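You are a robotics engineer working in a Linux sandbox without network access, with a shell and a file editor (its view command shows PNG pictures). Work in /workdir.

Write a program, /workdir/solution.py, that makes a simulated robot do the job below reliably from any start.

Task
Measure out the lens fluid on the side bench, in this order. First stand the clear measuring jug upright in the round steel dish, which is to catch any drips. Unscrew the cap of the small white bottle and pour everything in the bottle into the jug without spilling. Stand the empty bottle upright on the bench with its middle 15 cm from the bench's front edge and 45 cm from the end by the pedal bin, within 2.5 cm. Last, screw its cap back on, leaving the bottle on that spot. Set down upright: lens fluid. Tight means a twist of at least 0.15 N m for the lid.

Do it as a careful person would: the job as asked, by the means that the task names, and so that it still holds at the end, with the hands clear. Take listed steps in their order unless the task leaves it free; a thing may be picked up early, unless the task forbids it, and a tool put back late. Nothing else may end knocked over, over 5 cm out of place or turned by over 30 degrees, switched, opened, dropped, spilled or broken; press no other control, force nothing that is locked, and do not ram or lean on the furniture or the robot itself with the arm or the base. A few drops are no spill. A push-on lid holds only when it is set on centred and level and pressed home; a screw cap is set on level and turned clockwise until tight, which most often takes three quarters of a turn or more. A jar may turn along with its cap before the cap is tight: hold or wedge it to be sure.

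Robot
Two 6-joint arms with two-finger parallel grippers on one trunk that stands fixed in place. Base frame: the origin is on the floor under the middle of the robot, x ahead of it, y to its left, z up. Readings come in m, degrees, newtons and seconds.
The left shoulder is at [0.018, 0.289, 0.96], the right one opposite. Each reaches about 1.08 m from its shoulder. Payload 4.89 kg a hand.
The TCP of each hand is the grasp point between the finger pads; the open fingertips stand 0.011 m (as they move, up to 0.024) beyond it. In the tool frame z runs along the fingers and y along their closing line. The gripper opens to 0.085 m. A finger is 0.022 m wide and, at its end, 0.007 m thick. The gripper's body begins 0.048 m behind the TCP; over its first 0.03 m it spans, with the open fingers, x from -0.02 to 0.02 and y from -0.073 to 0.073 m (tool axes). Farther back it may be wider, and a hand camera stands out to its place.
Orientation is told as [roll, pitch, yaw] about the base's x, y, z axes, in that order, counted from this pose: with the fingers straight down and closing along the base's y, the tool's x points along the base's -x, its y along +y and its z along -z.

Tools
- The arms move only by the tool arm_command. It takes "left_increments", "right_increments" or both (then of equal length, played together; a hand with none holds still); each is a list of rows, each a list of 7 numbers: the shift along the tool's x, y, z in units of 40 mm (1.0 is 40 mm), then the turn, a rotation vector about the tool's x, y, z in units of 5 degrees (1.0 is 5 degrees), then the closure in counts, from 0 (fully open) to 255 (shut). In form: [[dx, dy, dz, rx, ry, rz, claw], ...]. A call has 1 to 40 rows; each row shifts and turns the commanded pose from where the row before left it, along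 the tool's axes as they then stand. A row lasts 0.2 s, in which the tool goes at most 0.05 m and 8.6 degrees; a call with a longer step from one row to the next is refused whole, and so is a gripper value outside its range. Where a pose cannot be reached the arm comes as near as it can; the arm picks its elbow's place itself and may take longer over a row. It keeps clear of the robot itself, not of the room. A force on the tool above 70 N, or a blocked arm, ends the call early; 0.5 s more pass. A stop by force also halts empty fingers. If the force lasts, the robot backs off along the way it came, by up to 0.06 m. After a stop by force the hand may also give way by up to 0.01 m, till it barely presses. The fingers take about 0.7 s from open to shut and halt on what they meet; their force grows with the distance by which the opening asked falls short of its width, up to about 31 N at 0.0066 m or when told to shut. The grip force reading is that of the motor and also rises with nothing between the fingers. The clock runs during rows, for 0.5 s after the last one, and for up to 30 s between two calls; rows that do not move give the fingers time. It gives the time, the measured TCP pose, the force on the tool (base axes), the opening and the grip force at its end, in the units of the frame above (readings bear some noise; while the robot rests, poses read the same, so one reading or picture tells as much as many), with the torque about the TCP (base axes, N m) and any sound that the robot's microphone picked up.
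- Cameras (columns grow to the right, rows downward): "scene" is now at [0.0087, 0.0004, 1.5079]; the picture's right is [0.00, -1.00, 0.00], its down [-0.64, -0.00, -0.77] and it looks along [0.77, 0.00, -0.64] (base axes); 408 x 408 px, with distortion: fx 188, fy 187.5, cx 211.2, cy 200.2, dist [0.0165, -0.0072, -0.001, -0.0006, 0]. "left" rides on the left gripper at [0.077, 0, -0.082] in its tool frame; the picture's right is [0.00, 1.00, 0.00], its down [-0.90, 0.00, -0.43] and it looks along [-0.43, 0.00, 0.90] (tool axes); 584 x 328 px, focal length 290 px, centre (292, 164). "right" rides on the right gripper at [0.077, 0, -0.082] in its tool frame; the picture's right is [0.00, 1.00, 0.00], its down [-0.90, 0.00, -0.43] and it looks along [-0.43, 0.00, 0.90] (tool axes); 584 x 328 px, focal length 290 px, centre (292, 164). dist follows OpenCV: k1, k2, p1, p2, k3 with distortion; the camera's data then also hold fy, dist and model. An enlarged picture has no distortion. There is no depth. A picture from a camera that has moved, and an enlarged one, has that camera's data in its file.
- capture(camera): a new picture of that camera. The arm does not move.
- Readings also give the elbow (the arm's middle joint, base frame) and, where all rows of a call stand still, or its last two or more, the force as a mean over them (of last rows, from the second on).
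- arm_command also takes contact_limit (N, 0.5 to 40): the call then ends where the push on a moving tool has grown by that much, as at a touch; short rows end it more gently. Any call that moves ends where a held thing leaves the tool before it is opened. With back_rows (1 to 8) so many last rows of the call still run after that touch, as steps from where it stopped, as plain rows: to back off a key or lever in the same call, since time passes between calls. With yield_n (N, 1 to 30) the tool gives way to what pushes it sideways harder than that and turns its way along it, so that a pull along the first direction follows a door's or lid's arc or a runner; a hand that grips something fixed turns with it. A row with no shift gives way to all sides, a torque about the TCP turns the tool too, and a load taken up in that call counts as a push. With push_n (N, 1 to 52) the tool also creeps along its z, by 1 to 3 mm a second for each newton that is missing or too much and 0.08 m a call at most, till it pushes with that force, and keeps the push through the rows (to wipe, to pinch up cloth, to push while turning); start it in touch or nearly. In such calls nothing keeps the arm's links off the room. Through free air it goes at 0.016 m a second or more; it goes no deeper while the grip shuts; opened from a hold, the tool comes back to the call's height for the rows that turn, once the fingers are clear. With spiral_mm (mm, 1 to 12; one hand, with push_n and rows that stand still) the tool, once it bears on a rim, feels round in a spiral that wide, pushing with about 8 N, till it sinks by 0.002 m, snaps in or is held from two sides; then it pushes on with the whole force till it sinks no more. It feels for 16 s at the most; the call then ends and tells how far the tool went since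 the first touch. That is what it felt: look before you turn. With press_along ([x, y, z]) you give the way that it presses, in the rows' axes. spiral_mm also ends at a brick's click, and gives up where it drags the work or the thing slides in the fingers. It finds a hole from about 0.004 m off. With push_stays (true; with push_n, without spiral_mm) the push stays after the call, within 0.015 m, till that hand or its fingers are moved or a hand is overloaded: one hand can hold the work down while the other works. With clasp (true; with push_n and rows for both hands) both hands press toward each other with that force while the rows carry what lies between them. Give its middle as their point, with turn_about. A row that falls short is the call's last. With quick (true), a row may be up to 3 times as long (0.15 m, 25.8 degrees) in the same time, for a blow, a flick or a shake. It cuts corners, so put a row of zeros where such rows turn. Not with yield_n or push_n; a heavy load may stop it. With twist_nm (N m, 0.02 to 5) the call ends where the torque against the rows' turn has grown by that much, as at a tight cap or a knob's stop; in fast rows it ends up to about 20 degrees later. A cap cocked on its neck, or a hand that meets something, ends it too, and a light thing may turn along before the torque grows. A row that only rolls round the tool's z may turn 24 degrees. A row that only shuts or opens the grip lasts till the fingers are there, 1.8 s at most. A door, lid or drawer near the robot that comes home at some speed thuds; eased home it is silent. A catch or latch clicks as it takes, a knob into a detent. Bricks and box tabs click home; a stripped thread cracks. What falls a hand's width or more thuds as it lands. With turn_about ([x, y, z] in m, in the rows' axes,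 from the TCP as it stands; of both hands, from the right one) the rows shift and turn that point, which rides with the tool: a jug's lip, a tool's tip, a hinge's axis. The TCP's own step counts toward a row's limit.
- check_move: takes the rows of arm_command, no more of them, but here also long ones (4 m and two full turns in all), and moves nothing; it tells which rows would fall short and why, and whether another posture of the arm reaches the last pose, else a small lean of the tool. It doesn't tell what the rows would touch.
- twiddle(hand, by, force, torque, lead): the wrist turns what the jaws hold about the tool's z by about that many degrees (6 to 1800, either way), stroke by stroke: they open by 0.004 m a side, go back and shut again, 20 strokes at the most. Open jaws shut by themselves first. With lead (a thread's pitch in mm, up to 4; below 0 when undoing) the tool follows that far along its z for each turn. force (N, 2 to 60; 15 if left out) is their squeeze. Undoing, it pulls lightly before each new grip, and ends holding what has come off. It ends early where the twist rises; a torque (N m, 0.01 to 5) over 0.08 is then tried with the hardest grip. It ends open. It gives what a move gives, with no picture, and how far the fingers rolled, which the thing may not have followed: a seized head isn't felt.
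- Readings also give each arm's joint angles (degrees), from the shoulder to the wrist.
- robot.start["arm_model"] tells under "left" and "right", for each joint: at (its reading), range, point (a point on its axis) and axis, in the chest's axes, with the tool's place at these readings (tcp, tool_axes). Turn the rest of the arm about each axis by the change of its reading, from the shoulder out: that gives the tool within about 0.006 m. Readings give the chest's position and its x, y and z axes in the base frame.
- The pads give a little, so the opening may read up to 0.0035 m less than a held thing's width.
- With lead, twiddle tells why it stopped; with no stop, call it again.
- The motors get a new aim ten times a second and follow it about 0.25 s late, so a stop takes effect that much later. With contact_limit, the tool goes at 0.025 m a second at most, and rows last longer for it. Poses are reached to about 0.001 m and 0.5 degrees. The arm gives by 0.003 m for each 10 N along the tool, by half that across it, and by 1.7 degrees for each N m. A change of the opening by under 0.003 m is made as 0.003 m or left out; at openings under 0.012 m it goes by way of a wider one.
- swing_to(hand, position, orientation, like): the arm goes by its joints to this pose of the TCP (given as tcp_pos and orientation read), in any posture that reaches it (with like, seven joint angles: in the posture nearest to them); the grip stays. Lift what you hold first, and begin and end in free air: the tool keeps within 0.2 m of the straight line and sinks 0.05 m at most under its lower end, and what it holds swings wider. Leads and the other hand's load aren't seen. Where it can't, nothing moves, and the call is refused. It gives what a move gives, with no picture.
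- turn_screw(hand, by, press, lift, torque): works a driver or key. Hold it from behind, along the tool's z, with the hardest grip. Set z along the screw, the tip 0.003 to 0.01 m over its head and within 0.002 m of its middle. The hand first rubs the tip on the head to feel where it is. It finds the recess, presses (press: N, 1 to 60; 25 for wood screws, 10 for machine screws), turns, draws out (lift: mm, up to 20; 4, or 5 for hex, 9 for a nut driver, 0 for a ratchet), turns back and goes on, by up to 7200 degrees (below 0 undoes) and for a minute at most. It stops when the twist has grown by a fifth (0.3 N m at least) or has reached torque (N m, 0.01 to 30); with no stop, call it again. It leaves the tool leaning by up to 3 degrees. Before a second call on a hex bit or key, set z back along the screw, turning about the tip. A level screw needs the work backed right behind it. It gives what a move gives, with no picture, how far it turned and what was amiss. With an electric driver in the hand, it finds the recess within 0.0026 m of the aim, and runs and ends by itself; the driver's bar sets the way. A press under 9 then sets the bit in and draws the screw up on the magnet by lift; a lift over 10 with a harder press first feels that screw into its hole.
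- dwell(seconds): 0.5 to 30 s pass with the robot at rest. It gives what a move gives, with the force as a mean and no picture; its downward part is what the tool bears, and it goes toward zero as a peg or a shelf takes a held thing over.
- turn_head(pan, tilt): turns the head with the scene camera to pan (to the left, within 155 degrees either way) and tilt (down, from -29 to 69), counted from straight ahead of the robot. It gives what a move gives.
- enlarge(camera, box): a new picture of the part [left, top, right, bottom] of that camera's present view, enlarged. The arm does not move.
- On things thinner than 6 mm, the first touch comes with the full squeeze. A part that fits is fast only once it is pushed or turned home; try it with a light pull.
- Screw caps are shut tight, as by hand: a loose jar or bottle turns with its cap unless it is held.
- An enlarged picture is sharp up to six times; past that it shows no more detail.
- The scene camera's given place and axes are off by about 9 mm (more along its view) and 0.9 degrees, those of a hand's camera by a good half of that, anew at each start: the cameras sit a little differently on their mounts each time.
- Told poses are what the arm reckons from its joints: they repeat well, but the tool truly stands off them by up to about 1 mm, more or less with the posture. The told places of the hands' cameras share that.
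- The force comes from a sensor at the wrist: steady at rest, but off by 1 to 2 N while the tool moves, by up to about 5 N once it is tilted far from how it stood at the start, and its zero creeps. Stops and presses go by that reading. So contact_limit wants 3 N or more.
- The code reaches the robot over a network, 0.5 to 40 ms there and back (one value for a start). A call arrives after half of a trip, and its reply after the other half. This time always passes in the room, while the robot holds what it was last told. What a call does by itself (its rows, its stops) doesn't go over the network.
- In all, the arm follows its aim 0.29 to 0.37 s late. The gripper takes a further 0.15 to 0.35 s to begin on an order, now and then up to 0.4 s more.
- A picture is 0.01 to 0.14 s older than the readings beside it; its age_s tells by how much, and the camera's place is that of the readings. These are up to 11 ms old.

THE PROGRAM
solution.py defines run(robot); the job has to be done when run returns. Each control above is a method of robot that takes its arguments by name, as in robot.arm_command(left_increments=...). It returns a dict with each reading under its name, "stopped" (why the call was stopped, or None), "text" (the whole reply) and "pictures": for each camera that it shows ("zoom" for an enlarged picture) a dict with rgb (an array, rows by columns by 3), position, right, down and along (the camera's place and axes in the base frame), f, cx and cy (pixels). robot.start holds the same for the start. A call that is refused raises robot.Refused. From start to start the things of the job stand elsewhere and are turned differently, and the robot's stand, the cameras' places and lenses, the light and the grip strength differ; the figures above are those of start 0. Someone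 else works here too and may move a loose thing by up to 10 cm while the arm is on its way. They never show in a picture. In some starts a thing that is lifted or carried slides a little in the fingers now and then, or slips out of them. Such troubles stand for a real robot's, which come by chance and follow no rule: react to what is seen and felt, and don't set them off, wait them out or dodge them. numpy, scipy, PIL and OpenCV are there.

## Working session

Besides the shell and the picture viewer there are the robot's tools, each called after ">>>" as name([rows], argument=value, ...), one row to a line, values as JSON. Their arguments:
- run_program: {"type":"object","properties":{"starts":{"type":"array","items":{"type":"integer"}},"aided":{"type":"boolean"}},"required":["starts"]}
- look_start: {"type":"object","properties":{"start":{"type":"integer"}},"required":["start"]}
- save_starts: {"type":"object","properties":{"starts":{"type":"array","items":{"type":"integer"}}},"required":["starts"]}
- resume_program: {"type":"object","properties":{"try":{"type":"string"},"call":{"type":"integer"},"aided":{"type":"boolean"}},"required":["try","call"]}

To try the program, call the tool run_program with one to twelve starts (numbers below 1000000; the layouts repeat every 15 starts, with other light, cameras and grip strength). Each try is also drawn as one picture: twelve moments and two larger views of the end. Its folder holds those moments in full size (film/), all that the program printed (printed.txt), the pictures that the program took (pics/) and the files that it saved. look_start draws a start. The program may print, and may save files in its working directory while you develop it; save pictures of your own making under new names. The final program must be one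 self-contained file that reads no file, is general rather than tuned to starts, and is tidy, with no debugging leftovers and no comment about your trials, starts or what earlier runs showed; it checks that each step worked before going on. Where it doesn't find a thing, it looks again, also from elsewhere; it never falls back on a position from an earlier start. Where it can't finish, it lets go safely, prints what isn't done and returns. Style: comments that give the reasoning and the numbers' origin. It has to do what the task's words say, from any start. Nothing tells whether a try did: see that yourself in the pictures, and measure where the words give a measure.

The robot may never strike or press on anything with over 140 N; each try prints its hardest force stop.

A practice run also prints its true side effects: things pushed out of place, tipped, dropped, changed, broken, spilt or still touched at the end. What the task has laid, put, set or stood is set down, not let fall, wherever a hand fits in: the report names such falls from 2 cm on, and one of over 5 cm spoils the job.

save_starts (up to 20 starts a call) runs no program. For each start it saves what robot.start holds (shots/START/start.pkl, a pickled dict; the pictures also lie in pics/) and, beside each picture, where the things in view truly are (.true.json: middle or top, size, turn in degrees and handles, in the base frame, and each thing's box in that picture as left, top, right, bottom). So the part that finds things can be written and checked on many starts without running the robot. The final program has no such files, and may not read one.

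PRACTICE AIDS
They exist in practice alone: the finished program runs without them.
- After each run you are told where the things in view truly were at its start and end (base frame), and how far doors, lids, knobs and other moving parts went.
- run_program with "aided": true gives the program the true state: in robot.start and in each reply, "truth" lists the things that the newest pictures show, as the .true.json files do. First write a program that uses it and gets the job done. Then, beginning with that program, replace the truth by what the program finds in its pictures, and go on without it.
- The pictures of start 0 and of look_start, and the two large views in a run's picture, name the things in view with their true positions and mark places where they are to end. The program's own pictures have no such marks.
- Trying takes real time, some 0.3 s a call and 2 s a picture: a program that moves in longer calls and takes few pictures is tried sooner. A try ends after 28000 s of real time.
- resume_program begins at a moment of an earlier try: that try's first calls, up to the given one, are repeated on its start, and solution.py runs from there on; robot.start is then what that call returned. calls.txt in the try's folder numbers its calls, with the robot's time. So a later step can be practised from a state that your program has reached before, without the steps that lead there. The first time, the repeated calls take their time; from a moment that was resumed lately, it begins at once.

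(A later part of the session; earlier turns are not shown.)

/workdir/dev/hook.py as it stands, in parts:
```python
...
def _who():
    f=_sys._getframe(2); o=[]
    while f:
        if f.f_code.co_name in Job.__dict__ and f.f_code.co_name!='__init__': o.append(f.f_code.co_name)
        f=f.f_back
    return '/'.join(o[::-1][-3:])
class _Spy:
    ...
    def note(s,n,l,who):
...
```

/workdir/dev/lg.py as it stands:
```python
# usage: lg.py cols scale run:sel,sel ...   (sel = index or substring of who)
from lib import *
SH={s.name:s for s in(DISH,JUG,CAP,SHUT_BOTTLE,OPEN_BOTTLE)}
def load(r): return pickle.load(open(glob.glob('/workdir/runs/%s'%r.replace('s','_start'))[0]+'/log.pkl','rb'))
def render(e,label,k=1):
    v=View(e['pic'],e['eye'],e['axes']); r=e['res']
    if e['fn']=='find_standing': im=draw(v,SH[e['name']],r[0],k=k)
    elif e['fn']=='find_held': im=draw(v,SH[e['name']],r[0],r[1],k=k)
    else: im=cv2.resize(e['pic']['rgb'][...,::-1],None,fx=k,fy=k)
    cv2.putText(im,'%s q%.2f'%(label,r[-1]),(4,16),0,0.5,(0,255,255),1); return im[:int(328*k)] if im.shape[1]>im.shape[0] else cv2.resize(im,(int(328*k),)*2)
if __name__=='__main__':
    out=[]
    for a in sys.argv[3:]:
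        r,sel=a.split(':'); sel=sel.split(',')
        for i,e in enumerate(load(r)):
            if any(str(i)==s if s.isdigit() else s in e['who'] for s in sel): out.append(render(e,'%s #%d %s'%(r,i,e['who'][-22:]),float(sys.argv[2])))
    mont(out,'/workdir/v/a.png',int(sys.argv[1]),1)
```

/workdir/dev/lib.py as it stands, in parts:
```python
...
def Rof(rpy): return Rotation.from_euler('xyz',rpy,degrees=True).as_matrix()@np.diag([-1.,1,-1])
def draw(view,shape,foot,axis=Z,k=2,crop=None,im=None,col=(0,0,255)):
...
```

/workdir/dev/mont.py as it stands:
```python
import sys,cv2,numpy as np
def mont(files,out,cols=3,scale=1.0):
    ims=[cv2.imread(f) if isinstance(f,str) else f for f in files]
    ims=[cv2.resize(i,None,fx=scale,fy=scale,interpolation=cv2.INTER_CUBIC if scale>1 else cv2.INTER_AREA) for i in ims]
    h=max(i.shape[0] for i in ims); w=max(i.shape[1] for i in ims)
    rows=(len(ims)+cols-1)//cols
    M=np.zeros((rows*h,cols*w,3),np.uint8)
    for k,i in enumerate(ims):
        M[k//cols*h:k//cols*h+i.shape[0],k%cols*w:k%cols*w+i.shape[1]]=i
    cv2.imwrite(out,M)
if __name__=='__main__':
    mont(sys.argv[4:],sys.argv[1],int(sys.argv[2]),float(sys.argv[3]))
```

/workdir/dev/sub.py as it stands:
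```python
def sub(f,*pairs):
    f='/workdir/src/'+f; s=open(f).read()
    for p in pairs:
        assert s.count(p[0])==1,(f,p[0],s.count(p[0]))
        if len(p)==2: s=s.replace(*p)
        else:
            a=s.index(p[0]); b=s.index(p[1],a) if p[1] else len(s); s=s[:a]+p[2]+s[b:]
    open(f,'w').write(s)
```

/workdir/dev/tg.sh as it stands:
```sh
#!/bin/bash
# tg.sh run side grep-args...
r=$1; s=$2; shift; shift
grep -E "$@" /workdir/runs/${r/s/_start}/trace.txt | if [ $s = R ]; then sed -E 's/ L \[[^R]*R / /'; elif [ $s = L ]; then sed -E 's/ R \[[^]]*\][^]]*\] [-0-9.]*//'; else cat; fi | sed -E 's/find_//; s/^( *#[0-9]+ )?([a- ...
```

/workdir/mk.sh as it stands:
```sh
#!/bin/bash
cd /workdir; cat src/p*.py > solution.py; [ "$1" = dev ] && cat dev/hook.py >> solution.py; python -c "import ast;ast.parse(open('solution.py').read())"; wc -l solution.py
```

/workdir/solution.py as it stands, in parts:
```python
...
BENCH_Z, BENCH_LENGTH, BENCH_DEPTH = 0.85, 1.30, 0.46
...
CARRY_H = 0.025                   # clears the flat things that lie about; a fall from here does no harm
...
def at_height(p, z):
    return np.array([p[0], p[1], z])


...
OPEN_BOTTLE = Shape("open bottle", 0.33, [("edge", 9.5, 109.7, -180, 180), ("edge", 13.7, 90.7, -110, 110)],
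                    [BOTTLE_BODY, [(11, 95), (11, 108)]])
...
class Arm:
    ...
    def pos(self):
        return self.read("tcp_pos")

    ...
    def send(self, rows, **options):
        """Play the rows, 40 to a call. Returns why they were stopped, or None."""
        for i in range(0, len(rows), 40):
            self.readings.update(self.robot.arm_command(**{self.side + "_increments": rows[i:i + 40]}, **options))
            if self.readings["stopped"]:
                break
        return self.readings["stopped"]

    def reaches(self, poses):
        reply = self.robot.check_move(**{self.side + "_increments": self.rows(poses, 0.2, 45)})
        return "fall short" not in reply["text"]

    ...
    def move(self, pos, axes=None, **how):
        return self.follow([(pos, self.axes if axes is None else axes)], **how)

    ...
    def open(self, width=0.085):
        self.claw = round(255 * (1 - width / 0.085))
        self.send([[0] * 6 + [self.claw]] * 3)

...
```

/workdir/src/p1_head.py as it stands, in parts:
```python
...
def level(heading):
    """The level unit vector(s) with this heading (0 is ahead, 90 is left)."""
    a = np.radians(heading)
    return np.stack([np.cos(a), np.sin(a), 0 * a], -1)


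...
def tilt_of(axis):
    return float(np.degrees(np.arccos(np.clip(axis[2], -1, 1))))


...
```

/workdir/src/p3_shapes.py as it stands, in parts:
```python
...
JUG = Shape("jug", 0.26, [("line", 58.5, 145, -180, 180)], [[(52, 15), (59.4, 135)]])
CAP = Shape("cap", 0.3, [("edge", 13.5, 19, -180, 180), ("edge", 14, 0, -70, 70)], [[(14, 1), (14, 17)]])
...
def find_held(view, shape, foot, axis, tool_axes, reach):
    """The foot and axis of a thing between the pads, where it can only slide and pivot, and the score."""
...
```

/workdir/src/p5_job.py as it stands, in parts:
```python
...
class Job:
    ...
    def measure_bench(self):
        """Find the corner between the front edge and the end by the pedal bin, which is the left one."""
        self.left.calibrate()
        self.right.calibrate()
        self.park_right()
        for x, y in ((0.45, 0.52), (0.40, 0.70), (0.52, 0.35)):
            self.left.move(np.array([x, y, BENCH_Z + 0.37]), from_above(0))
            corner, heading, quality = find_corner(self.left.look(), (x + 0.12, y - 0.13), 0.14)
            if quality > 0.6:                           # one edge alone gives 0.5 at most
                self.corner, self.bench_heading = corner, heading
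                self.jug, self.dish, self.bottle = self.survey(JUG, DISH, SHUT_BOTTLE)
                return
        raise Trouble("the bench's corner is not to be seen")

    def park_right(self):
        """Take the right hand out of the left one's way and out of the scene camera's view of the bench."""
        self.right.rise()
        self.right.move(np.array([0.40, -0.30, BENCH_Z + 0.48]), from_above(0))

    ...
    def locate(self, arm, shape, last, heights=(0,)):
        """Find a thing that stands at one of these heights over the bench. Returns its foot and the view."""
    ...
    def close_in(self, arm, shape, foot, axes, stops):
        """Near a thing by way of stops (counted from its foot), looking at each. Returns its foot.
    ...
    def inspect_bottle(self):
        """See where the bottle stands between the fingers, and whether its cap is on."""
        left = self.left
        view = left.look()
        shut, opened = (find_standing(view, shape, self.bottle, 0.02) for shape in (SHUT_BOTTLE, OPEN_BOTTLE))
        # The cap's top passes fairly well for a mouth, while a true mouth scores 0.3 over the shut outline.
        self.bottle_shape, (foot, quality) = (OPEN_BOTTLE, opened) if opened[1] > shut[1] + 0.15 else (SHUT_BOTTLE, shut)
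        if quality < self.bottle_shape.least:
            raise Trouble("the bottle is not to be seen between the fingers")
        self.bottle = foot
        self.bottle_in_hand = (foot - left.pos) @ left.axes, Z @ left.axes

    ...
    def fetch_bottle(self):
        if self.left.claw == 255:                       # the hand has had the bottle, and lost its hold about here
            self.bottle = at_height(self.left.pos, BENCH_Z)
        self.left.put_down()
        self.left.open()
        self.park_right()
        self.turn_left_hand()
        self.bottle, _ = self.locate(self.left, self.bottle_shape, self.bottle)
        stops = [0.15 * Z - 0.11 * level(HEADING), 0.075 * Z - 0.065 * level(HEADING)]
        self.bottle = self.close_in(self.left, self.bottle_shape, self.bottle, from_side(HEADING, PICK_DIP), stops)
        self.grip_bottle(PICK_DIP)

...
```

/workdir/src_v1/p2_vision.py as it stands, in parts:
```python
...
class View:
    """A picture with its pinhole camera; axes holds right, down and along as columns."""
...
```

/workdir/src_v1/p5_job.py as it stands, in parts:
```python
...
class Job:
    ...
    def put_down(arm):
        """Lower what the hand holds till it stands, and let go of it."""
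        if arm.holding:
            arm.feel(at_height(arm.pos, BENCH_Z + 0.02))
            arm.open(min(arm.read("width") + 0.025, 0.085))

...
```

```bash
cd /workdir && cp solution.py dev/solution_019.py; awk 'NR>=185 && NR<=250' runs/019_start103/calls.txt | cut -c1-60 | tr '\n' ';' | sed 's/arm_command/ac/g; s/check_move/cm/g'; ls runs/019_start103/pics | grep png | tr '\n' ' '
```

```text
185 217.1 s capture;186 218.0 s cm;187 221.0 s ac;188 221.0 s cm;189 221.1 s cm;190 229.7 s ac;191 230.6 s ac;192 231.6 s dwell;193 231.6 s capture;194 232.0 s cm;195 236.0 s ac;196 236.1 s cm;197 238.1 s ac;198 239.8 s ac;199 241.8 s ac;200 241.8 s cm;201 244.7 s ac;202 244.7 s cm;203 247.0 s ac;204 247.0 s cm;205 247.1 s cm;206 248.5 s ac;207 249.5 s dwell;208 249.6 s capture;209 250.2 s cm;210 252.1 s ac;211 253.1 s dwell;212 253.2 s capture;213 253.9 s cm;214 255.6 s ac;215 256.6 s dwell;216 256.6 s capture;217 257.4 s cm;218 261.7 s ac;219 263.5 s ac;220 264.5 s dwell;221 264.6 s capture;222 265.9 s cm;223 267.1 s ac;224 268.2 s dwell;225 268.2 s capture;226 269.6 s cm;227 271.4 s ac;228 272.4 s dwell;229 272.5 s capture;230 273.7 s cm;231 275.7 s ac;232 276.8 s dwell;233 276.8 s capture;234 278.0 s cm;235 280.3 s ac;236 282.1 s ac;237 283.2 s dwell;238 283.2 s capture;239 284.0 s cm;240 285.0 s ac;241 286.9 s ac;242 287.9 s dwell;243 287.9 s capture;244 290.3 s ac;245 290.3 s cm;246 290.4 s cm;247 293.2 s ac;248 294.2 s dwell;249 294.3 s capture;250 294.6 s cm;000_left.png 000_right.png 000_scene.png 001_left.png 002_right.png 009_left.png 010_zoom.png 011_zoom.png 012_zoom.png 013_zoom.png 020_right.png 026_right.png 033_right.png 046_right.png 062_right.png 067_right.png 078_left.png 083_left.png 087_left.png 094_left.png 098_left.png 103_left.png 108_left.png 114_left.png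 120_left.png 126_right.png 165_left.png 168_left.png 172_left.png 176_left.png 181_left.png 186_left.png 192_left.png 200_left.png 209_right.png 214_right.png 223_right.png 239_left.png 243_left.png 248_left.png 253_left.png 257_left.png 262_left.png 266_left.png 271_left.png 277_left.png 283_right.png 288_right.png 297_right.png 299_left.png 304_left.png 308_left.png 312_left.png 319_left.png 323_left.png 328_left.png 332_left.png 337_left.png 342_left.png 349_right.png 353_right.png 357_right.png 368_left.png 372_left.png 376_left.png 380_left.png 384_left.png 390_left.png 395_left.png 397_left.png 401_left.png 403_right.png 443_right.png 448_right.png 458_left.png 
```

```bash
cd /workdir/dev && python - <<'E'
from lib import *
d='/workdir/runs/019_start103/pics/'
mont([cv2.resize(cv2.imread(d+n+'.png'),None,fx=.7,fy=.7) for n in('200_left','223_right','239_left','243_left','248_left','253_left')],'/workdir/v/a.png',3,1)
E
```

```text
(no output)
```

View /workdir/v/a.png

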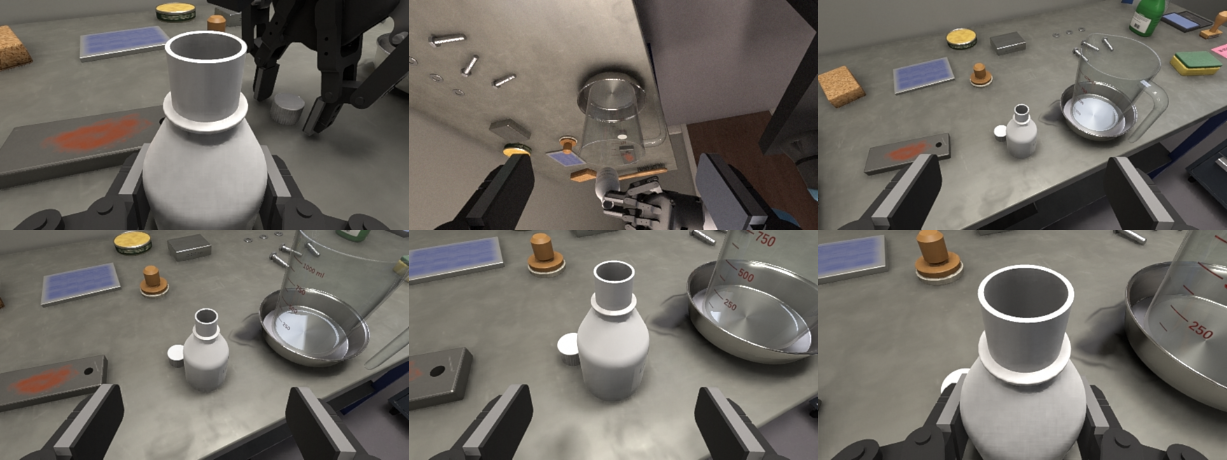

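```bash
cd /workdir && cat > /tmp/e.py <<'E'
import sys; sys.path.insert(0,'/workdir/dev')
from sub import sub
sub('p5_job.py',("        if self.left.claw == 255:   ","        self.park_right()",
'''        left = self.left
        if left.holding and left.pos[2] > BENCH_Z + OPEN_BOTTLE.height:    # it hangs askew, or by its neck
            left.move(self.side_place + (OPEN_BOTTLE.height + CARRY_H) * Z)
        if left.claw == 255:                            # the hand has had the bottle, so that is about here
            self.bottle = at_height(left.pos, BENCH_Z)
        left.put_down()
        left.open()
'''),("self.locate(self.left, self.bottle_shape, self.bottle)","self.locate(left, self.bottle_shape, self.bottle)"),("self.close_in(self.left,","self.close_in(left,"))
E
python /tmp/e.py
cat > dev/faults.py <<'E'

# ---- deliberate drops, chosen by layout: (who, side, nth moving call, fraction of its rows)
_DISH=[(.818,-.135),(.744,-.158),(.881,-.115),(.846,-.144),(.7,-.208),(.69,-.162),(.716,-.174),(.816,-.139),(.671,-.195),(.84,-.14),(.8,-.147),(.663,-.171),(.773,-.133),(.635,-.161),(.809,-.173)]
def _faulty(s,n):
    def f(**k):
        who=_who()
        if not hasattr(s,'__dict__') or 'F' not in s.__dict__:
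            s.F=[list(x) for x in _FAULTS.get(int(np.argmin(np.linalg.norm(np.subtract(_DISH,s.T['dish']['centre'][:2]),axis=1))),[])]
        for F in s.F:
            key=F[1]+'_increments'; rows=k.get(key)
            if n=='arm_command' and rows and who.endswith(F[0]) and rows[0][6]==255 and np.abs(np.array(rows)[:,:6]).sum()>0.3:
                F[2]-=1
                if F[2]==0:
                    i=int(F[3]*len(rows)); c=int(255*(1-(s.last[F[1]+'_width']+0.008)/0.085))
                    rows=(rows[:i]+[r[:6]+[c] for r in (rows+[[0]*7]*3)[i:i+3]])[:40]
                    s.r.arm_command(**{key:rows}); l=s.r.arm_command(**{key:[[0]*6+[255]]*2})
                    l['stopped']='DROP: the held thing left the tool'; s.note(n,l,who)
                    s.r.dwell(seconds=2)
                    for cam in('left','right','scene'): s.note('pic',s.r.capture(camera=cam),who)
                    print('DROP',F[0],F[3],*['%s %s y%s t%s'%(q,t['centre'],t['yaw'],t['tilt']) for q,t in s.T.items() if q==F[4] or (q=='dish' and F[4]=='jug')])
                    return l
        l=getattr(s.r,n)(**k); s.note(n,l,who); return l
    return f
_Spy.__getattr__=_faulty
E
cat > dev/f1.py <<'E'
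_FAULTS={0:[('carry_jug','right',1,.5,'jug'),('open_bottle/unscrew','right',1,.6,'cap')],
1:[('carry_jug/close_in','right',1,.3,'jug')],
2:[('carry_jug/close_in','right',1,.55,'jug')],
3:[('open_bottle/stand_bottle/carry_bottle','left',2,.3,'bottle'),('lay_cap','right',1,.15,'cap')],
4:[('fetch_cap/hover','right',1,.4,'cap')],
5:[('pour','left',1,.1,'bottle'),('fetch_cap/hover','right',1,.8,'cap')],
6:[('seat_cap/hover','right',1,.4,'cap')],
7:[('pour','left',5,.9,'bottle')],
8:[('fetch_cap/stand_bottle/carry_bottle','left',1,0,'bottle')],
}
E
./mk.sh dev; cat dev/faults.py dev/f1.py >> solution.py; W=140 dev/tg.sh 018s37 L "^pour arm_c"
```

```text
1032 solution.py
pour arm_c 212.2 L [0.6559, 0.1518, 0.8948] 0.0515 [1.2, 1.4, 0.0]  
pour arm_c 220.8 L [0.7983, -0.0358, 1.0755] 0.0515 [0.8, 1.6, -0.9]  | bottle [0.8, -0.041, 1.085] y-99.0 t25 
pour arm_c 222.8 L [0.8332, -0.0649, 1.0785] 0.0515 [0.9, 1.8, -0.6]  | bottle [0.834, -0.073, 1.086] y-95.0 t45 
pour arm_c 228.9 L [0.8365, -0.0544, 1.0918] 0.0515 [1.6, 1.6, -0.8]  | bottle [0.836, -0.063, 1.095] y-76.0 t70 
pour arm_c 234.2 L [0.8361, -0.0604, 1.1004] 0.0515 [1.5, 1.6, -0.5]  | bottle [0.835, -0.069, 1.099] y8.0 t100 
pour arm_c 241.0 L [0.8179, -0.0995, 1.1347] 0.0515 [2.2, 1.8, -0.5]  | bottle [0.818, -0.105, 1.127] y48.0 t150 
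pour arm_c 255.9 L [0.7478, 0.0028, 1.0127] 0.0515 [0.9, 1.0, 0.6]  | bottle [0.75, 0.002, 1.022] y-100.0 t1 
pour arm_c 256.9 L [0.7442, 0.0095, 0.9907] 0.0515 [1.2, 1.1, 0.7]  | bottle [0.747, 0.009, 1.0] y-100.0 t1 
```

```bash
cd /workdir && sed -i "s/('pour','left',5,.9,/('pour','left',6,.8,/" dev/f1.py && ./mk.sh dev && cat dev/faults.py dev/f1.py >> solution.py
```

```text
1032 solution.py
```

>>> run_program(starts=[0,1,2,3,4,5,6,7,8], aided=true)

```text
start 0: the program ran to its end; ended at 604 s after 489 calls; force stops 0; side effects: none; picture: runs/020_start0/film.png
truly, at the start (base frame, m): measuring jug middle [0.685, -0.37, 0.922], turned 180.0 degrees; steel parts dish middle [0.818, -0.135, 0.871], turned -79.0 degrees; lens fluid bottle middle [0.625, 0.095, 0.905], turned 119.0 degrees; side bench top [0.82, -0.2, 0.85], turned -180.0 degrees; lid middle [0.625, 0.095, 0.954], turned 119.0 degrees
truly, at the end (base frame, m): measuring jug middle [0.804, -0.135, 0.936], turned -174.0 degrees; steel parts dish middle [0.818, -0.135, 0.871], turned -79.0 degrees; lens fluid bottle middle [0.737, -0.004, 0.905], turned 126.0 degrees; side bench top [0.82, -0.2, 0.85], turned -180.0 degrees; lid middle [0.737, -0.004, 0.954], turned 53.0 degrees; clamp bar middle [0.75, 0.2, 0.858], turned -100.0 degrees; felt wax applicator middle [0.9, 0.02, 0.874], turned -180.0 degrees; wire brush middle [0.76, 0.36, 0.87], turned -172.0 degrees
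truly, parts that move: degreaser spray trigger turns from 0 (shut) to 20 (open) degrees: -0 at the start, -0 to -0 on the way, -0 at the end
DROP carry_jug 0.5 jug [0.722, -0.3, 0.923] y-174.0 t1 dish [0.818, -0.135, 0.871] y-79.0 t0
Trouble (stand the jug in the dish): DROP: the held thing left the tool
DROP open_bottle/unscrew 0.6 cap [0.714, 0.033, 0.957] y94.0 t0
Trouble (unscrew the cap): DROP: the held thing left the tool
Trouble (unscrew the cap): the bottle is not to be seen between the fingers
Done.

start 1: the program ran to its end; ended at 178 s after 206 calls; force stops 0; side effects: jug tipped; picture: runs/020_start1/film.png
truly, at the start (base frame, m): measuring jug middle [0.735, -0.37, 0.922], turned 180.0 degrees; steel parts dish middle [0.744, -0.158, 0.871], turned 87.0 degrees; lens fluid bottle middle [0.684, 0.101, 0.905], turned -138.0 degrees; side bench top [0.87, -0.2, 0.85], turned 180.0 degrees; lid middle [0.684, 0.101, 0.954], turned -138.0 degrees
truly, at the end (base frame, m): measuring jug middle [0.684, -0.354, 0.912], turned 160.0 degrees; steel parts dish middle [0.744, -0.158, 0.871], turned 87.0 degrees; lens fluid bottle middle [0.684, 0.101, 0.905], turned -138.0 degrees; side bench top [0.87, -0.2, 0.85], turned 180.0 degrees
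truly, parts that move: degreaser spray trigger turns from 0 (shut) to 20 (open) degrees: -0 at the start, -0 to -0 on the way, -0 at the end
DROP carry_jug/close_in 0.3 jug [0.736, -0.241, 0.964] y-178.0 t2 dish [0.744, -0.158, 0.871] y87.0 t0
Trouble (stand the jug in the dish): DROP: the held thing left the tool
Trouble (stand the jug in the dish): the jug is not to be seen standing on the bench
Trouble (stand the jug in the dish): the jug is not to be seen standing on the bench
NOT DONE: stand the jug in the dish; unscrew the cap; lay the cap down; pour the fluid into the jug; pick the cap up; stand the bottle on its spot; screw the cap on; leave jug and bottle in place, with the hands clear

start 2: the program ran to its end; ended at 172 s after 206 calls; force stops 0; side effects: jug tipped; picture: runs/020_start2/film.png
truly, at the start (base frame, m): measuring jug middle [0.673, -0.35, 0.922], turned -2.0 degrees; steel parts dish middle [0.881, -0.115, 0.871], turned 74.0 degrees; lens fluid bottle middle [0.846, 0.236, 0.905], turned 128.0 degrees; side bench top [0.82, -0.2, 0.85], turned -180.0 degrees
truly, at the end (base frame, m): measuring jug middle [0.92, -0.1, 0.929], turned -30.0 degrees; steel parts dish middle [0.881, -0.115, 0.871], turned 74.0 degrees; lens fluid bottle middle [0.846, 0.236, 0.905], turned 128.0 degrees; side bench top [0.82, -0.2, 0.85], turned -180.0 degrees
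truly, parts that move: degreaser spray trigger turns from 0 (shut) to 20 (open) degrees: -0 at the start, -0 to -0 on the way, -0 at the end
DROP carry_jug/close_in 0.55 jug [0.873, -0.137, 0.974] y-5.0 t1 dish [0.881, -0.115, 0.871] y74.0 t0
Trouble (stand the jug in the dish): DROP: the held thing left the tool
Trouble (stand the jug in the dish): the jug is not to be seen standing on the bench
Trouble (stand the jug in the dish): the jug is not to be seen standing on the bench
NOT DONE: stand the jug in the dish; unscrew the cap; lay the cap down; pour the fluid into the jug; pick the cap up; stand the bottle on its spot; screw the cap on; leave jug and bottle in place, with the hands clear

start 3: the program ran to its end; ended at 461 s after 390 calls; force stops 0; side effects: none; picture: runs/020_start3/film.png
truly, at the start (base frame, m): measuring jug middle [0.71, -0.342, 0.922], turned -10.0 degrees; steel parts dish middle [0.846, -0.144, 0.871], turned 84.0 degrees; lens fluid bottle middle [0.655, 0.014, 0.905], turned -78.0 degrees; side bench top [0.82, -0.2, 0.85], turned -180.0 degrees; lid middle [0.655, 0.014, 0.954], turned -78.0 degrees
truly, at the end (base frame, m): measuring jug middle [0.863, -0.149, 0.936], turned -12.0 degrees; steel parts dish middle [0.846, -0.144, 0.871], turned 84.0 degrees; lens fluid bottle middle [0.743, 0.004, 0.905], turned -66.0 degrees; side bench top [0.82, -0.2, 0.85], turned -180.0 degrees; lid middle [0.743, 0.004, 0.954], turned 104.0 degrees; clamp bar middle [0.75, 0.2, 0.858], turned -100.0 degrees; felt wax applicator middle [0.9, 0.02, 0.874], turned -180.0 degrees; wire brush middle [0.76, 0.36, 0.87], turned -172.0 degrees; cover plate middle [0.98, 0.15, 0.854], turned -90.0 degrees
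truly, parts that move: degreaser spray trigger turns from 0 (shut) to 20 (open) degrees: -0 at the start, -0 to -0 on the way, -0 at the end
DROP open_bottle/stand_bottle/carry_bottle 0.3 bottle [0.681, 0.04, 0.905] y-55.0 t0
Trouble (unscrew the cap): DROP: the held thing left the tool
DROP lay_cap 0.15 cap [0.721, 0.04, 0.859] y-93.0 t0
Trouble (lay the cap down): DROP: the held thing left the tool
Done.

start 4: the program ran to its end; ended at 445 s after 372 calls; force stops 0; side effects: none; picture: runs/020_start4/film.png
truly, at the start (base frame, m): measuring jug middle [0.77, -0.411, 0.922], turned 0.0 degrees; steel parts dish middle [0.7, -0.208, 0.871], turned -97.0 degrees; lens fluid bottle middle [0.691, 0.011, 0.905], turned -167.0 degrees; side bench top [0.82, -0.25, 0.85], turned -180.0 degrees; lid middle [0.691, 0.011, 0.954], turned -167.0 degrees
truly, at the end (base frame, m): measuring jug middle [0.713, -0.207, 0.936], turned 1.0 degrees; steel parts dish middle [0.7, -0.208, 0.871], turned -97.0 degrees; lens fluid bottle middle [0.739, -0.051, 0.905], turned -161.0 degrees; side bench top [0.82, -0.25, 0.85], turned -180.0 degrees; lid middle [0.739, -0.051, 0.954], turned -2.0 degrees; clamp bar middle [0.75, 0.15, 0.858], turned -100.0 degrees; felt wax applicator middle [0.9, -0.03, 0.874], turned -180.0 degrees; wire brush middle [0.76, 0.31, 0.87], turned -172.0 degrees; cover plate middle [0.98, 0.1, 0.854], turned -90.0 degrees
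truly, parts that move: degreaser spray trigger turns from 0 (shut) to 20 (open) degrees: -0 at the start, -0 to -0 on the way, -0 at the end
DROP fetch_cap/hover 0.4 cap [0.717, -0.014, 0.859] y160.0 t0
Trouble (pick the cap up): DROP: the held thing left the tool
Done.

start 5: the program ran to its end; ended at 440 s after 374 calls; force stops 0; side effects: none; picture: runs/020_start5/film.png
truly, at the start (base frame, m): measuring jug middle [0.685, -0.37, 0.922], turned 180.0 degrees; steel parts dish middle [0.69, -0.162, 0.871], turned 160.0 degrees; lens fluid bottle middle [0.642, 0.249, 0.905], turned 169.0 degrees; side bench top [0.82, -0.2, 0.85], turned 180.0 degrees
truly, at the end (base frame, m): measuring jug middle [0.677, -0.165, 0.936], turned 179.0 degrees; steel parts dish middle [0.69, -0.162, 0.871], turned 160.0 degrees; lens fluid bottle middle [0.66, 0.15, 0.905], turned 163.0 degrees; side bench top [0.82, -0.2, 0.85], turned 180.0 degrees; clamp bar middle [0.75, 0.2, 0.858], turned -100.0 degrees; wire brush middle [0.76, 0.36, 0.87], turned -172.0 degrees; lid middle [0.707, -0.082, 0.864], turned 175.0 degrees; felt wax applicator middle [0.9, 0.02, 0.874], turned 180.0 degrees; cover plate middle [0.98, 0.15, 0.854], turned -90.0 degrees
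truly, parts that move: degreaser spray trigger turns from 0 (shut) to 20 (open) degrees: -0 at the start, -0 to -0 on the way, -0 at the end
DROP pour 0.1 bottle [0.66, 0.123, 0.905] y162.0 t0
Trouble (pour the fluid into the jug): DROP: the held thing left the tool
DROP fetch_cap/hover 0.8 cap [0.707, -0.082, 0.864] y175.0 t90
Trouble (pick the cap up): DROP: the held thing left the tool
Trouble (pick the cap up): the right hand cannot reach [0.92 0.02 1.05]
Trouble (pick the cap up): the right hand cannot reach [0.92 0.02 1.05]
NOT DONE: pick the cap up; stand the bottle on its spot; screw the cap on; leave jug and bottle in place, with the hands clear

start 6: the program ran to its end; ended at 392 s after 325 calls; force stops 0; side effects: lens fluid is still touched; lens fluid/cap is still touched; picture: runs/020_start6/film.png
truly, at the start (base frame, m): measuring jug middle [0.685, -0.37, 0.922], turned 180.0 degrees; steel parts dish middle [0.716, -0.174, 0.871], turned 33.0 degrees; lens fluid bottle middle [0.707, -0.014, 0.905], turned 163.0 degrees; side bench top [0.82, -0.2, 0.85], turned -180.0 degrees; lid middle [0.707, -0.014, 0.954], turned 163.0 degrees
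truly, at the end (base frame, m): measuring jug middle [0.705, -0.178, 0.936], turned 178.0 degrees; steel parts dish middle [0.716, -0.174, 0.871], turned 33.0 degrees; lens fluid bottle middle [0.648, 0.041, 1.024], turned 168.0 degrees; lid middle [0.63, 0.044, 1.072], turned 175.0 degrees; felt wax applicator middle [0.9, 0.02, 0.874], turned -180.0 degrees; wire brush middle [0.76, 0.36, 0.87], turned -172.0 degrees; cover plate middle [0.98, 0.15, 0.854], turned -90.0 degrees; setting block middle [1.02, -0.1, 0.862], turned -90.0 degrees; bolt middle [0.885, -0.27, 0.859], turned -175.0 degrees
truly, parts that move: degreaser spray trigger turns from 0 (shut) to 20 (open) degrees: -0 at the start, -0 to -0 on the way, -0 at the end
DROP seat_cap/hover 0.4 cap [0.741, 0.009, 0.957] y172.0 t0
Trouble (screw the cap on): DROP: the held thing left the tool
Trouble (screw the cap on): the bottle has slipped from its place in the fingers
Trouble (screw the cap on): the open bottle is not where it was
NOT DONE: screw the cap on; leave jug and bottle in place, with the hands clear

start 7: the program ran to its end; ended at 361 s after 325 calls; force stops 0; side effects: lens fluid tipped; picture: runs/020_start7/film.png
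truly, at the start (base frame, m): measuring jug middle [0.672, -0.358, 0.922], turned 165.0 degrees; steel parts dish middle [0.816, -0.139, 0.871], turned 23.0 degrees; lens fluid bottle middle [0.734, 0.041, 0.905], turned -100.0 degrees; side bench top [0.82, -0.2, 0.85], turned -180.0 degrees
truly, at the end (base frame, m): measuring jug middle [0.803, -0.137, 0.936], turned 164.0 degrees; steel parts dish middle [0.816, -0.139, 0.871], turned 23.0 degrees; lens fluid bottle middle [0.83, 0.092, 0.877], turned -18.0 degrees; side bench top [0.82, -0.2, 0.85], turned -180.0 degrees; lid middle [0.718, 0.036, 0.859], turned -129.0 degrees; clamp bar middle [0.75, 0.2, 0.858], turned -100.0 degrees; wire brush middle [0.76, 0.36, 0.87], turned -172.0 degrees; felt wax applicator middle [0.9, 0.02, 0.874], turned -180.0 degrees
truly, parts that move: degreaser spray trigger turns from 0 (shut) to 20 (open) degrees: -0 at the start, -0 to -0 on the way, -0 at the end
DROP pour 0.8 bottle [0.83, 0.092, 0.877] y-18.0 t90
Trouble (pour the fluid into the jug): DROP: the held thing left the tool
Trouble (pour the fluid into the jug): the open bottle is not to be seen standing on the bench
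Trouble (pour the fluid into the jug): the open bottle is not where it was
NOT DONE: pour the fluid into the jug; pick the cap up; stand the bottle on its spot; screw the cap on; leave jug and bottle in place, with the hands clear

start 8: the program ran to its end; ended at 437 s after 375 calls; force stops 0; side effects: none; picture: runs/020_start8/film.png
truly, at the start (base frame, m): measuring jug middle [0.747, -0.388, 0.922], turned 8.0 degrees; steel parts dish middle [0.671, -0.195, 0.871], turned -26.0 degrees; lens fluid bottle middle [0.776, -0.022, 0.905], turned -75.0 degrees; side bench top [0.82, -0.25, 0.85], turned -180.0 degrees
truly, at the end (base frame, m): measuring jug middle [0.688, -0.195, 0.936], turned 7.0 degrees; steel parts dish middle [0.671, -0.195, 0.871], turned -26.0 degrees; lens fluid bottle middle [0.742, -0.047, 0.905], turned -71.0 degrees; side bench top [0.82, -0.25, 0.85], turned -180.0 degrees; lid middle [0.742, -0.047, 0.954], turned 99.0 degrees; clamp bar middle [0.75, 0.15, 0.858], turned -100.0 degrees; felt wax applicator middle [0.9, -0.03, 0.874], turned -180.0 degrees; wire brush middle [0.76, 0.31, 0.87], turned -172.0 degrees; cover plate middle [0.98, 0.1, 0.854], turned -90.0 degrees
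truly, parts that move: degreaser spray trigger turns from 0 (shut) to 20 (open) degrees: -0 at the start, -0 to -0 on the way, -0 at the end
DROP fetch_cap/stand_bottle/carry_bottle 0 bottle [0.668, -0.018, 0.905] y-71.0 t0
Trouble (pick the cap up): DROP: the held thing left the tool
Done.
```

```bash
cd /workdir
W=150 dev/tg.sh 020s0 L -A26 "DROP" | grep -v dwell | sed -n '22,42p'; grep "cap q" runs/020_start5/trace.txt | grep -v survey | tail -12 | cut -c1-110;  grep "open bottle q" runs/020_start7/trace.txt | grep -E "locate|close_in" | awk '{print $7}' | tr '\n' ' '; cd dev; cat > t17.py <<'E'
from lg import *
out=[]
for d in sorted(glob.glob('/workdir/runs/%s_*'%sys.argv[1])):
    for i,e in enumerate(pickle.load(open(d+'/log.pkl','rb'))):
        if e['name']=='dish' and 'close_in' in e['who']:
            v=View(e['pic'],e['eye'],e['axes']); t=e['T']['jug']; f=np.array(t['centre'])-Z*.0725-.013*level(t['yaw']); A=Rof(e['state']['right_orientation'])
            foot,ax,q=find_held(v,JUG,f,Z,A,.03); print(d[-8:],((foot-f)*1000).round(1),((foot+ax*.145-f-Z*.145)*1000).round(1),'%.1f/%s q%.2f'%(tilt_of(ax),t['tilt'],q))
            out.append(draw(v,JUG,foot,ax,k=.7))
mont(out[:6],'/workdir/v/a.png',3,1)
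E
OMP_NUM_THREADS=1 python t17.py 018
```

```text
stand_jug/carry_jug arm_c 82.3 L [0.4502, 0.5193, 1.2196] 0.0853 [0.3, -1.1, 0.1]  | jug [0.804, -0.135, 0.937] y-174.0 t0 row 15 (right hand): touch
--
open_bottle/unscrew arm_c 201.7 L [0.7104, 0.0347, 0.8955] 0.0527 [1.1, 3.3, -1.1]  DROP: the held thing left the tool
   #39 stand_bottle/has_bottle held bottle q 0.39 [0.7179 0.031  0.8527] err [ 1.9 -1.4  2.7] tilt 2.1/0
unscrew/hover arm_c 208.4 L [0.7104, 0.0346, 0.8954] 0.0527 [1.0, 3.6, -1.0]  
open_bottle/unscrew arm_c 210.3 L [0.7104, 0.0346, 0.8954] 0.0527 [0.8, 3.4, -1.0]  
   #40 unscrew/sight standing cap q 0.74 [0.7138 0.0337 0.9472] err [-0.2  0.7 -0.3] 
unscrew/grip_cap arm_c 213.4 L [0.7104, 0.0346, 0.8954] 0.0527 [1.0, 3.4, -1.1]  
unscrew/grip_cap arm_c 214.3 L [0.7104, 0.0346, 0.8954] 0.0527 [1.1, 3.3, -1.0]  
unscrew/grip_cap arm_c 217.6 L [0.7103, 0.0346, 0.8954] 0.0527 [1.2, 3.5, -1.4]  
unscrew/grip_cap arm_c 219.3 L [0.7104, 0.0347, 0.8954] 0.0527 [1.2, 3.3, -1.4]  
unscrew/twist_cap arm_c 222.8 L [0.7119, 0.0361, 0.8955] 0.0527 [4.3, 6.6, -2.3]  | bottle [0.716, 0.034, 0.905] y120.0 t0 | cap [0.716, 0.034, 0.957]
unscrew/grip_cap arm_c 225.4 L [0.7104, 0.034, 0.8956] 0.0527 [1.1, 4.3, -1.6]  | bottle [0.715, 0.032, 0.905] y119.0 t0 | cap [0.715, 0.032, 0.957] y
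unscrew/grip_cap arm_c 229.3 L [0.7104, 0.034, 0.8956] 0.0527 [1.2, 3.9, -1.8]  
unscrew/grip_cap arm_c 230.2 L [0.7103, 0.034, 0.8956] 0.0527 [1.2, 3.7, -1.3]  
unscrew/grip_cap arm_c 232.1 L [0.7101, 0.0339, 0.8955] 0.0527 [0.8, 3.8, -1.8]  
unscrew/twist_cap arm_c 235.6 L [0.7113, 0.0359, 0.8953] 0.053 [2.9, 6.4, -1.1]  | bottle [0.717, 0.034, 0.905] y122.0 t1 | cap [0.717, 0.035, 0.957] 
unscrew/grip_cap arm_c 238.1 L [0.7102, 0.0341, 0.8953] 0.053 [0.1, 3.8, -2.7]  | bottle [0.715, 0.032, 0.905] y121.0 t1 | cap [0.716, 0.032, 0.957] y
unscrew/grip_cap arm_c 242.0 L [0.7102, 0.0341, 0.8953] 0.053 [0.7, 3.4, -2.7]  
unscrew/grip_cap arm_c 242.9 L [0.7102, 0.0341, 0.8953] 0.053 [0.2, 3.7, -2.5]  
unscrew/grip_cap arm_c 244.6 L [0.7098, 0.034, 0.8951] 0.053 [-0.5, 2.1, -3.7]  
   #34 open_bottle/unscrew/sight find_standing cap q 0.81 [0.7179 0.0354 0.9445] err [-0.1  0.4  0. ] 
   #73 fetch_cap/locate find_standing cap q 0.89 [0.719  0.0361 0.85  ] err [1.  1.1 0.5] 
   #74 fetch_cap/close_in/sight find_standing cap q 0.96 [0.7184 0.0352 0.85  ] err [0.4 0.2 0.5] 
   #75 fetch_cap/close_in/sight find_standing cap q 0.86 [0.7179 0.0359 0.85  ] err [-0.1  0.9  0.5] 
   #77 fetch_cap/locate find_standing cap q 0.22 [0.6492 0.122  0.85  ] err [-57.8 204.   -4.5] 
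   #82 fetch_cap/locate find_standing cap q 0.42 [0.9195 0.0208 0.85  ] err [212.5 102.8  -4.5] 
   #84 fetch_cap/locate find_standing cap q 0.58 [0.9215 0.0204 0.85  ] err [214.5 102.4  -4.5] 
0.29 0.18 0.20 0.28 0.29 0.19 0.17 0.32 0.21 0.24 0.20 0.22 0.28 0.18 0.19 0.27 0.27 0.19 0.17 0.33 0.24 _start16 [ 1.4  0.5 -0.7] [ 0.7  1.3 -0.7] 0.4/1 q0.27
_start17 [-1.3  1.3 -0.1] [-0.8  0.8 -0.2] 0.3/0 q0.24
_start24 [-0.4  0.8  1.9] [-1.6  1.5  1.9] 0.5/0 q0.20
_start31 [ 1.2 -0.9 -1.5] [ 0.7 -0.4 -1.5] 0.2/1 q0.30
_start34 [-1.3 -0.9  0.8] [-1.1 -1.2  0.8] 0.2/1 q0.25
_start35 [ 3.7 -0.7 -0.5] [ 2.1  0.7 -0.5] 0.9/1 q0.33
_start36 [ 2.8 -1.9  1.2] [0.9 0.2 1.2] 1.1/1 q0.31
_start37 [  6.4 -10.4   1.4] [ 1.7 -1.1  1. ] 4.1/1 q0.23
_start38 [  2.7  -1.9 -22. ] [ -1.    0.5 -22.1] 1.8/0 q0.21
_start39 [  3.2  -0.5 -31.6] [  1.3   1.1 -31.6] 1.0/0 q0.23
_start40 [-0.1  0.3 -0.1] [-1.3  1.2 -0.1] 0.6/0 q0.25
_start44 [ 1.5 -0.7  0.3] [ 0.9 -0.4  0.3] 0.2/1 q0.33
```

View /workdir/v/a.png

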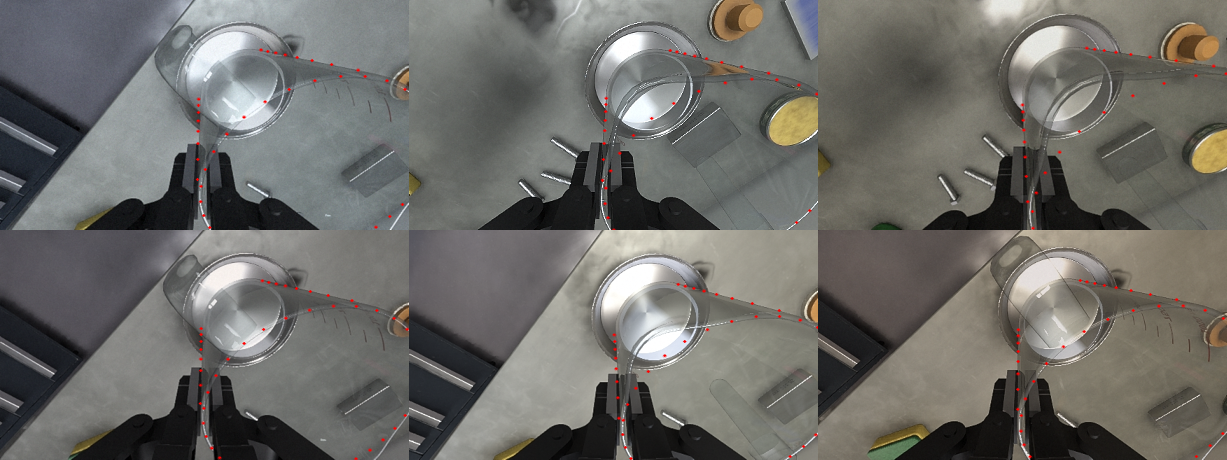

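```bash
cd /workdir; grep -E "^(unscrew/twist_cap|open_bottle/unscrew) arm_c|inspect_bottle find" runs/020_start0/trace.txt | sed -n '8,34p' | sed -E 's/ L \[[^R]*R / /; s/^ *#([0-9]+) [a-z_\/]+ find_standing/#\1/; s/open_bottle.//; s/unscrew.twist_cap arm_c/tw/; s/stopped in//' | cut -c1-175; cd dev; python lg.py 4 0.6 020s0:41 020s6:69,70,71
```

```text
unscrew arm_c 258.5 [0.7138, 0.0331, 0.9764] -78.9 0.0272 [0.0, -0.4, 0.4] 0.01   row 3 (right hand): the force on the tool changed by as much as was asked; the commanded pose
unscrew arm_c 273.3 [0.7142, 0.0337, 1.0223] -80.0 0.0275 [0.4, 0.0, -0.1] -0.02  | cap [0.714, 0.034, 1.004] y-144.0 t0 
#41 bottle q 0.26 [0.7077 0.0363 0.8527] err [-5.3  2.3  2.7] 
#42 open bottle q 0.41 [0.7102 0.0352 0.8527] err [-2.8  1.2  2.7] 
#47 bottle q 0.34 [0.714  0.0328 0.85  ] err [ 1.  -1.2  0. ] 
#48 open bottle q 0.77 [0.7128 0.033  0.85  ] err [-0.2 -1.   0. ] 
#52 bottle q 0.37 [0.7169 0.0307 0.85  ] err [-1.1 -0.3  0. ] 
#53 open bottle q 0.81 [0.7172 0.0303 0.85  ] err [-0.8 -0.7  0. ] 
#59 bottle q 0.35 [0.6561 0.148  0.85  ] err [-0.9  0.   0. ] 
#60 open bottle q 0.75 [0.6569 0.1474 0.85  ] err [-0.1 -0.6  0. ] 
#76 bottle q 0.34 [0.6584 0.146  0.85  ] err [ 0.4 -1.   0. ] 
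#77 open bottle q 0.75 [0.6579 0.1458 0.85  ] err [-0.1 -1.2  0. ] 
#87 bottle q 0.30 [ 0.7381 -0.0042  0.85  ] err [ 1.1 -1.2  0. ] 
#88 open bottle q 0.69 [ 0.7373 -0.0041  0.85  ] err [ 0.3 -1.1  0. ] 
#90 bottle q 0.35 [ 0.7366 -0.0034  0.8504] err [-0.4 -0.4  0.4] 
#91 open bottle q 0.68 [ 0.7366 -0.0038  0.8504] err [-0.4 -0.8  0.4] 
```

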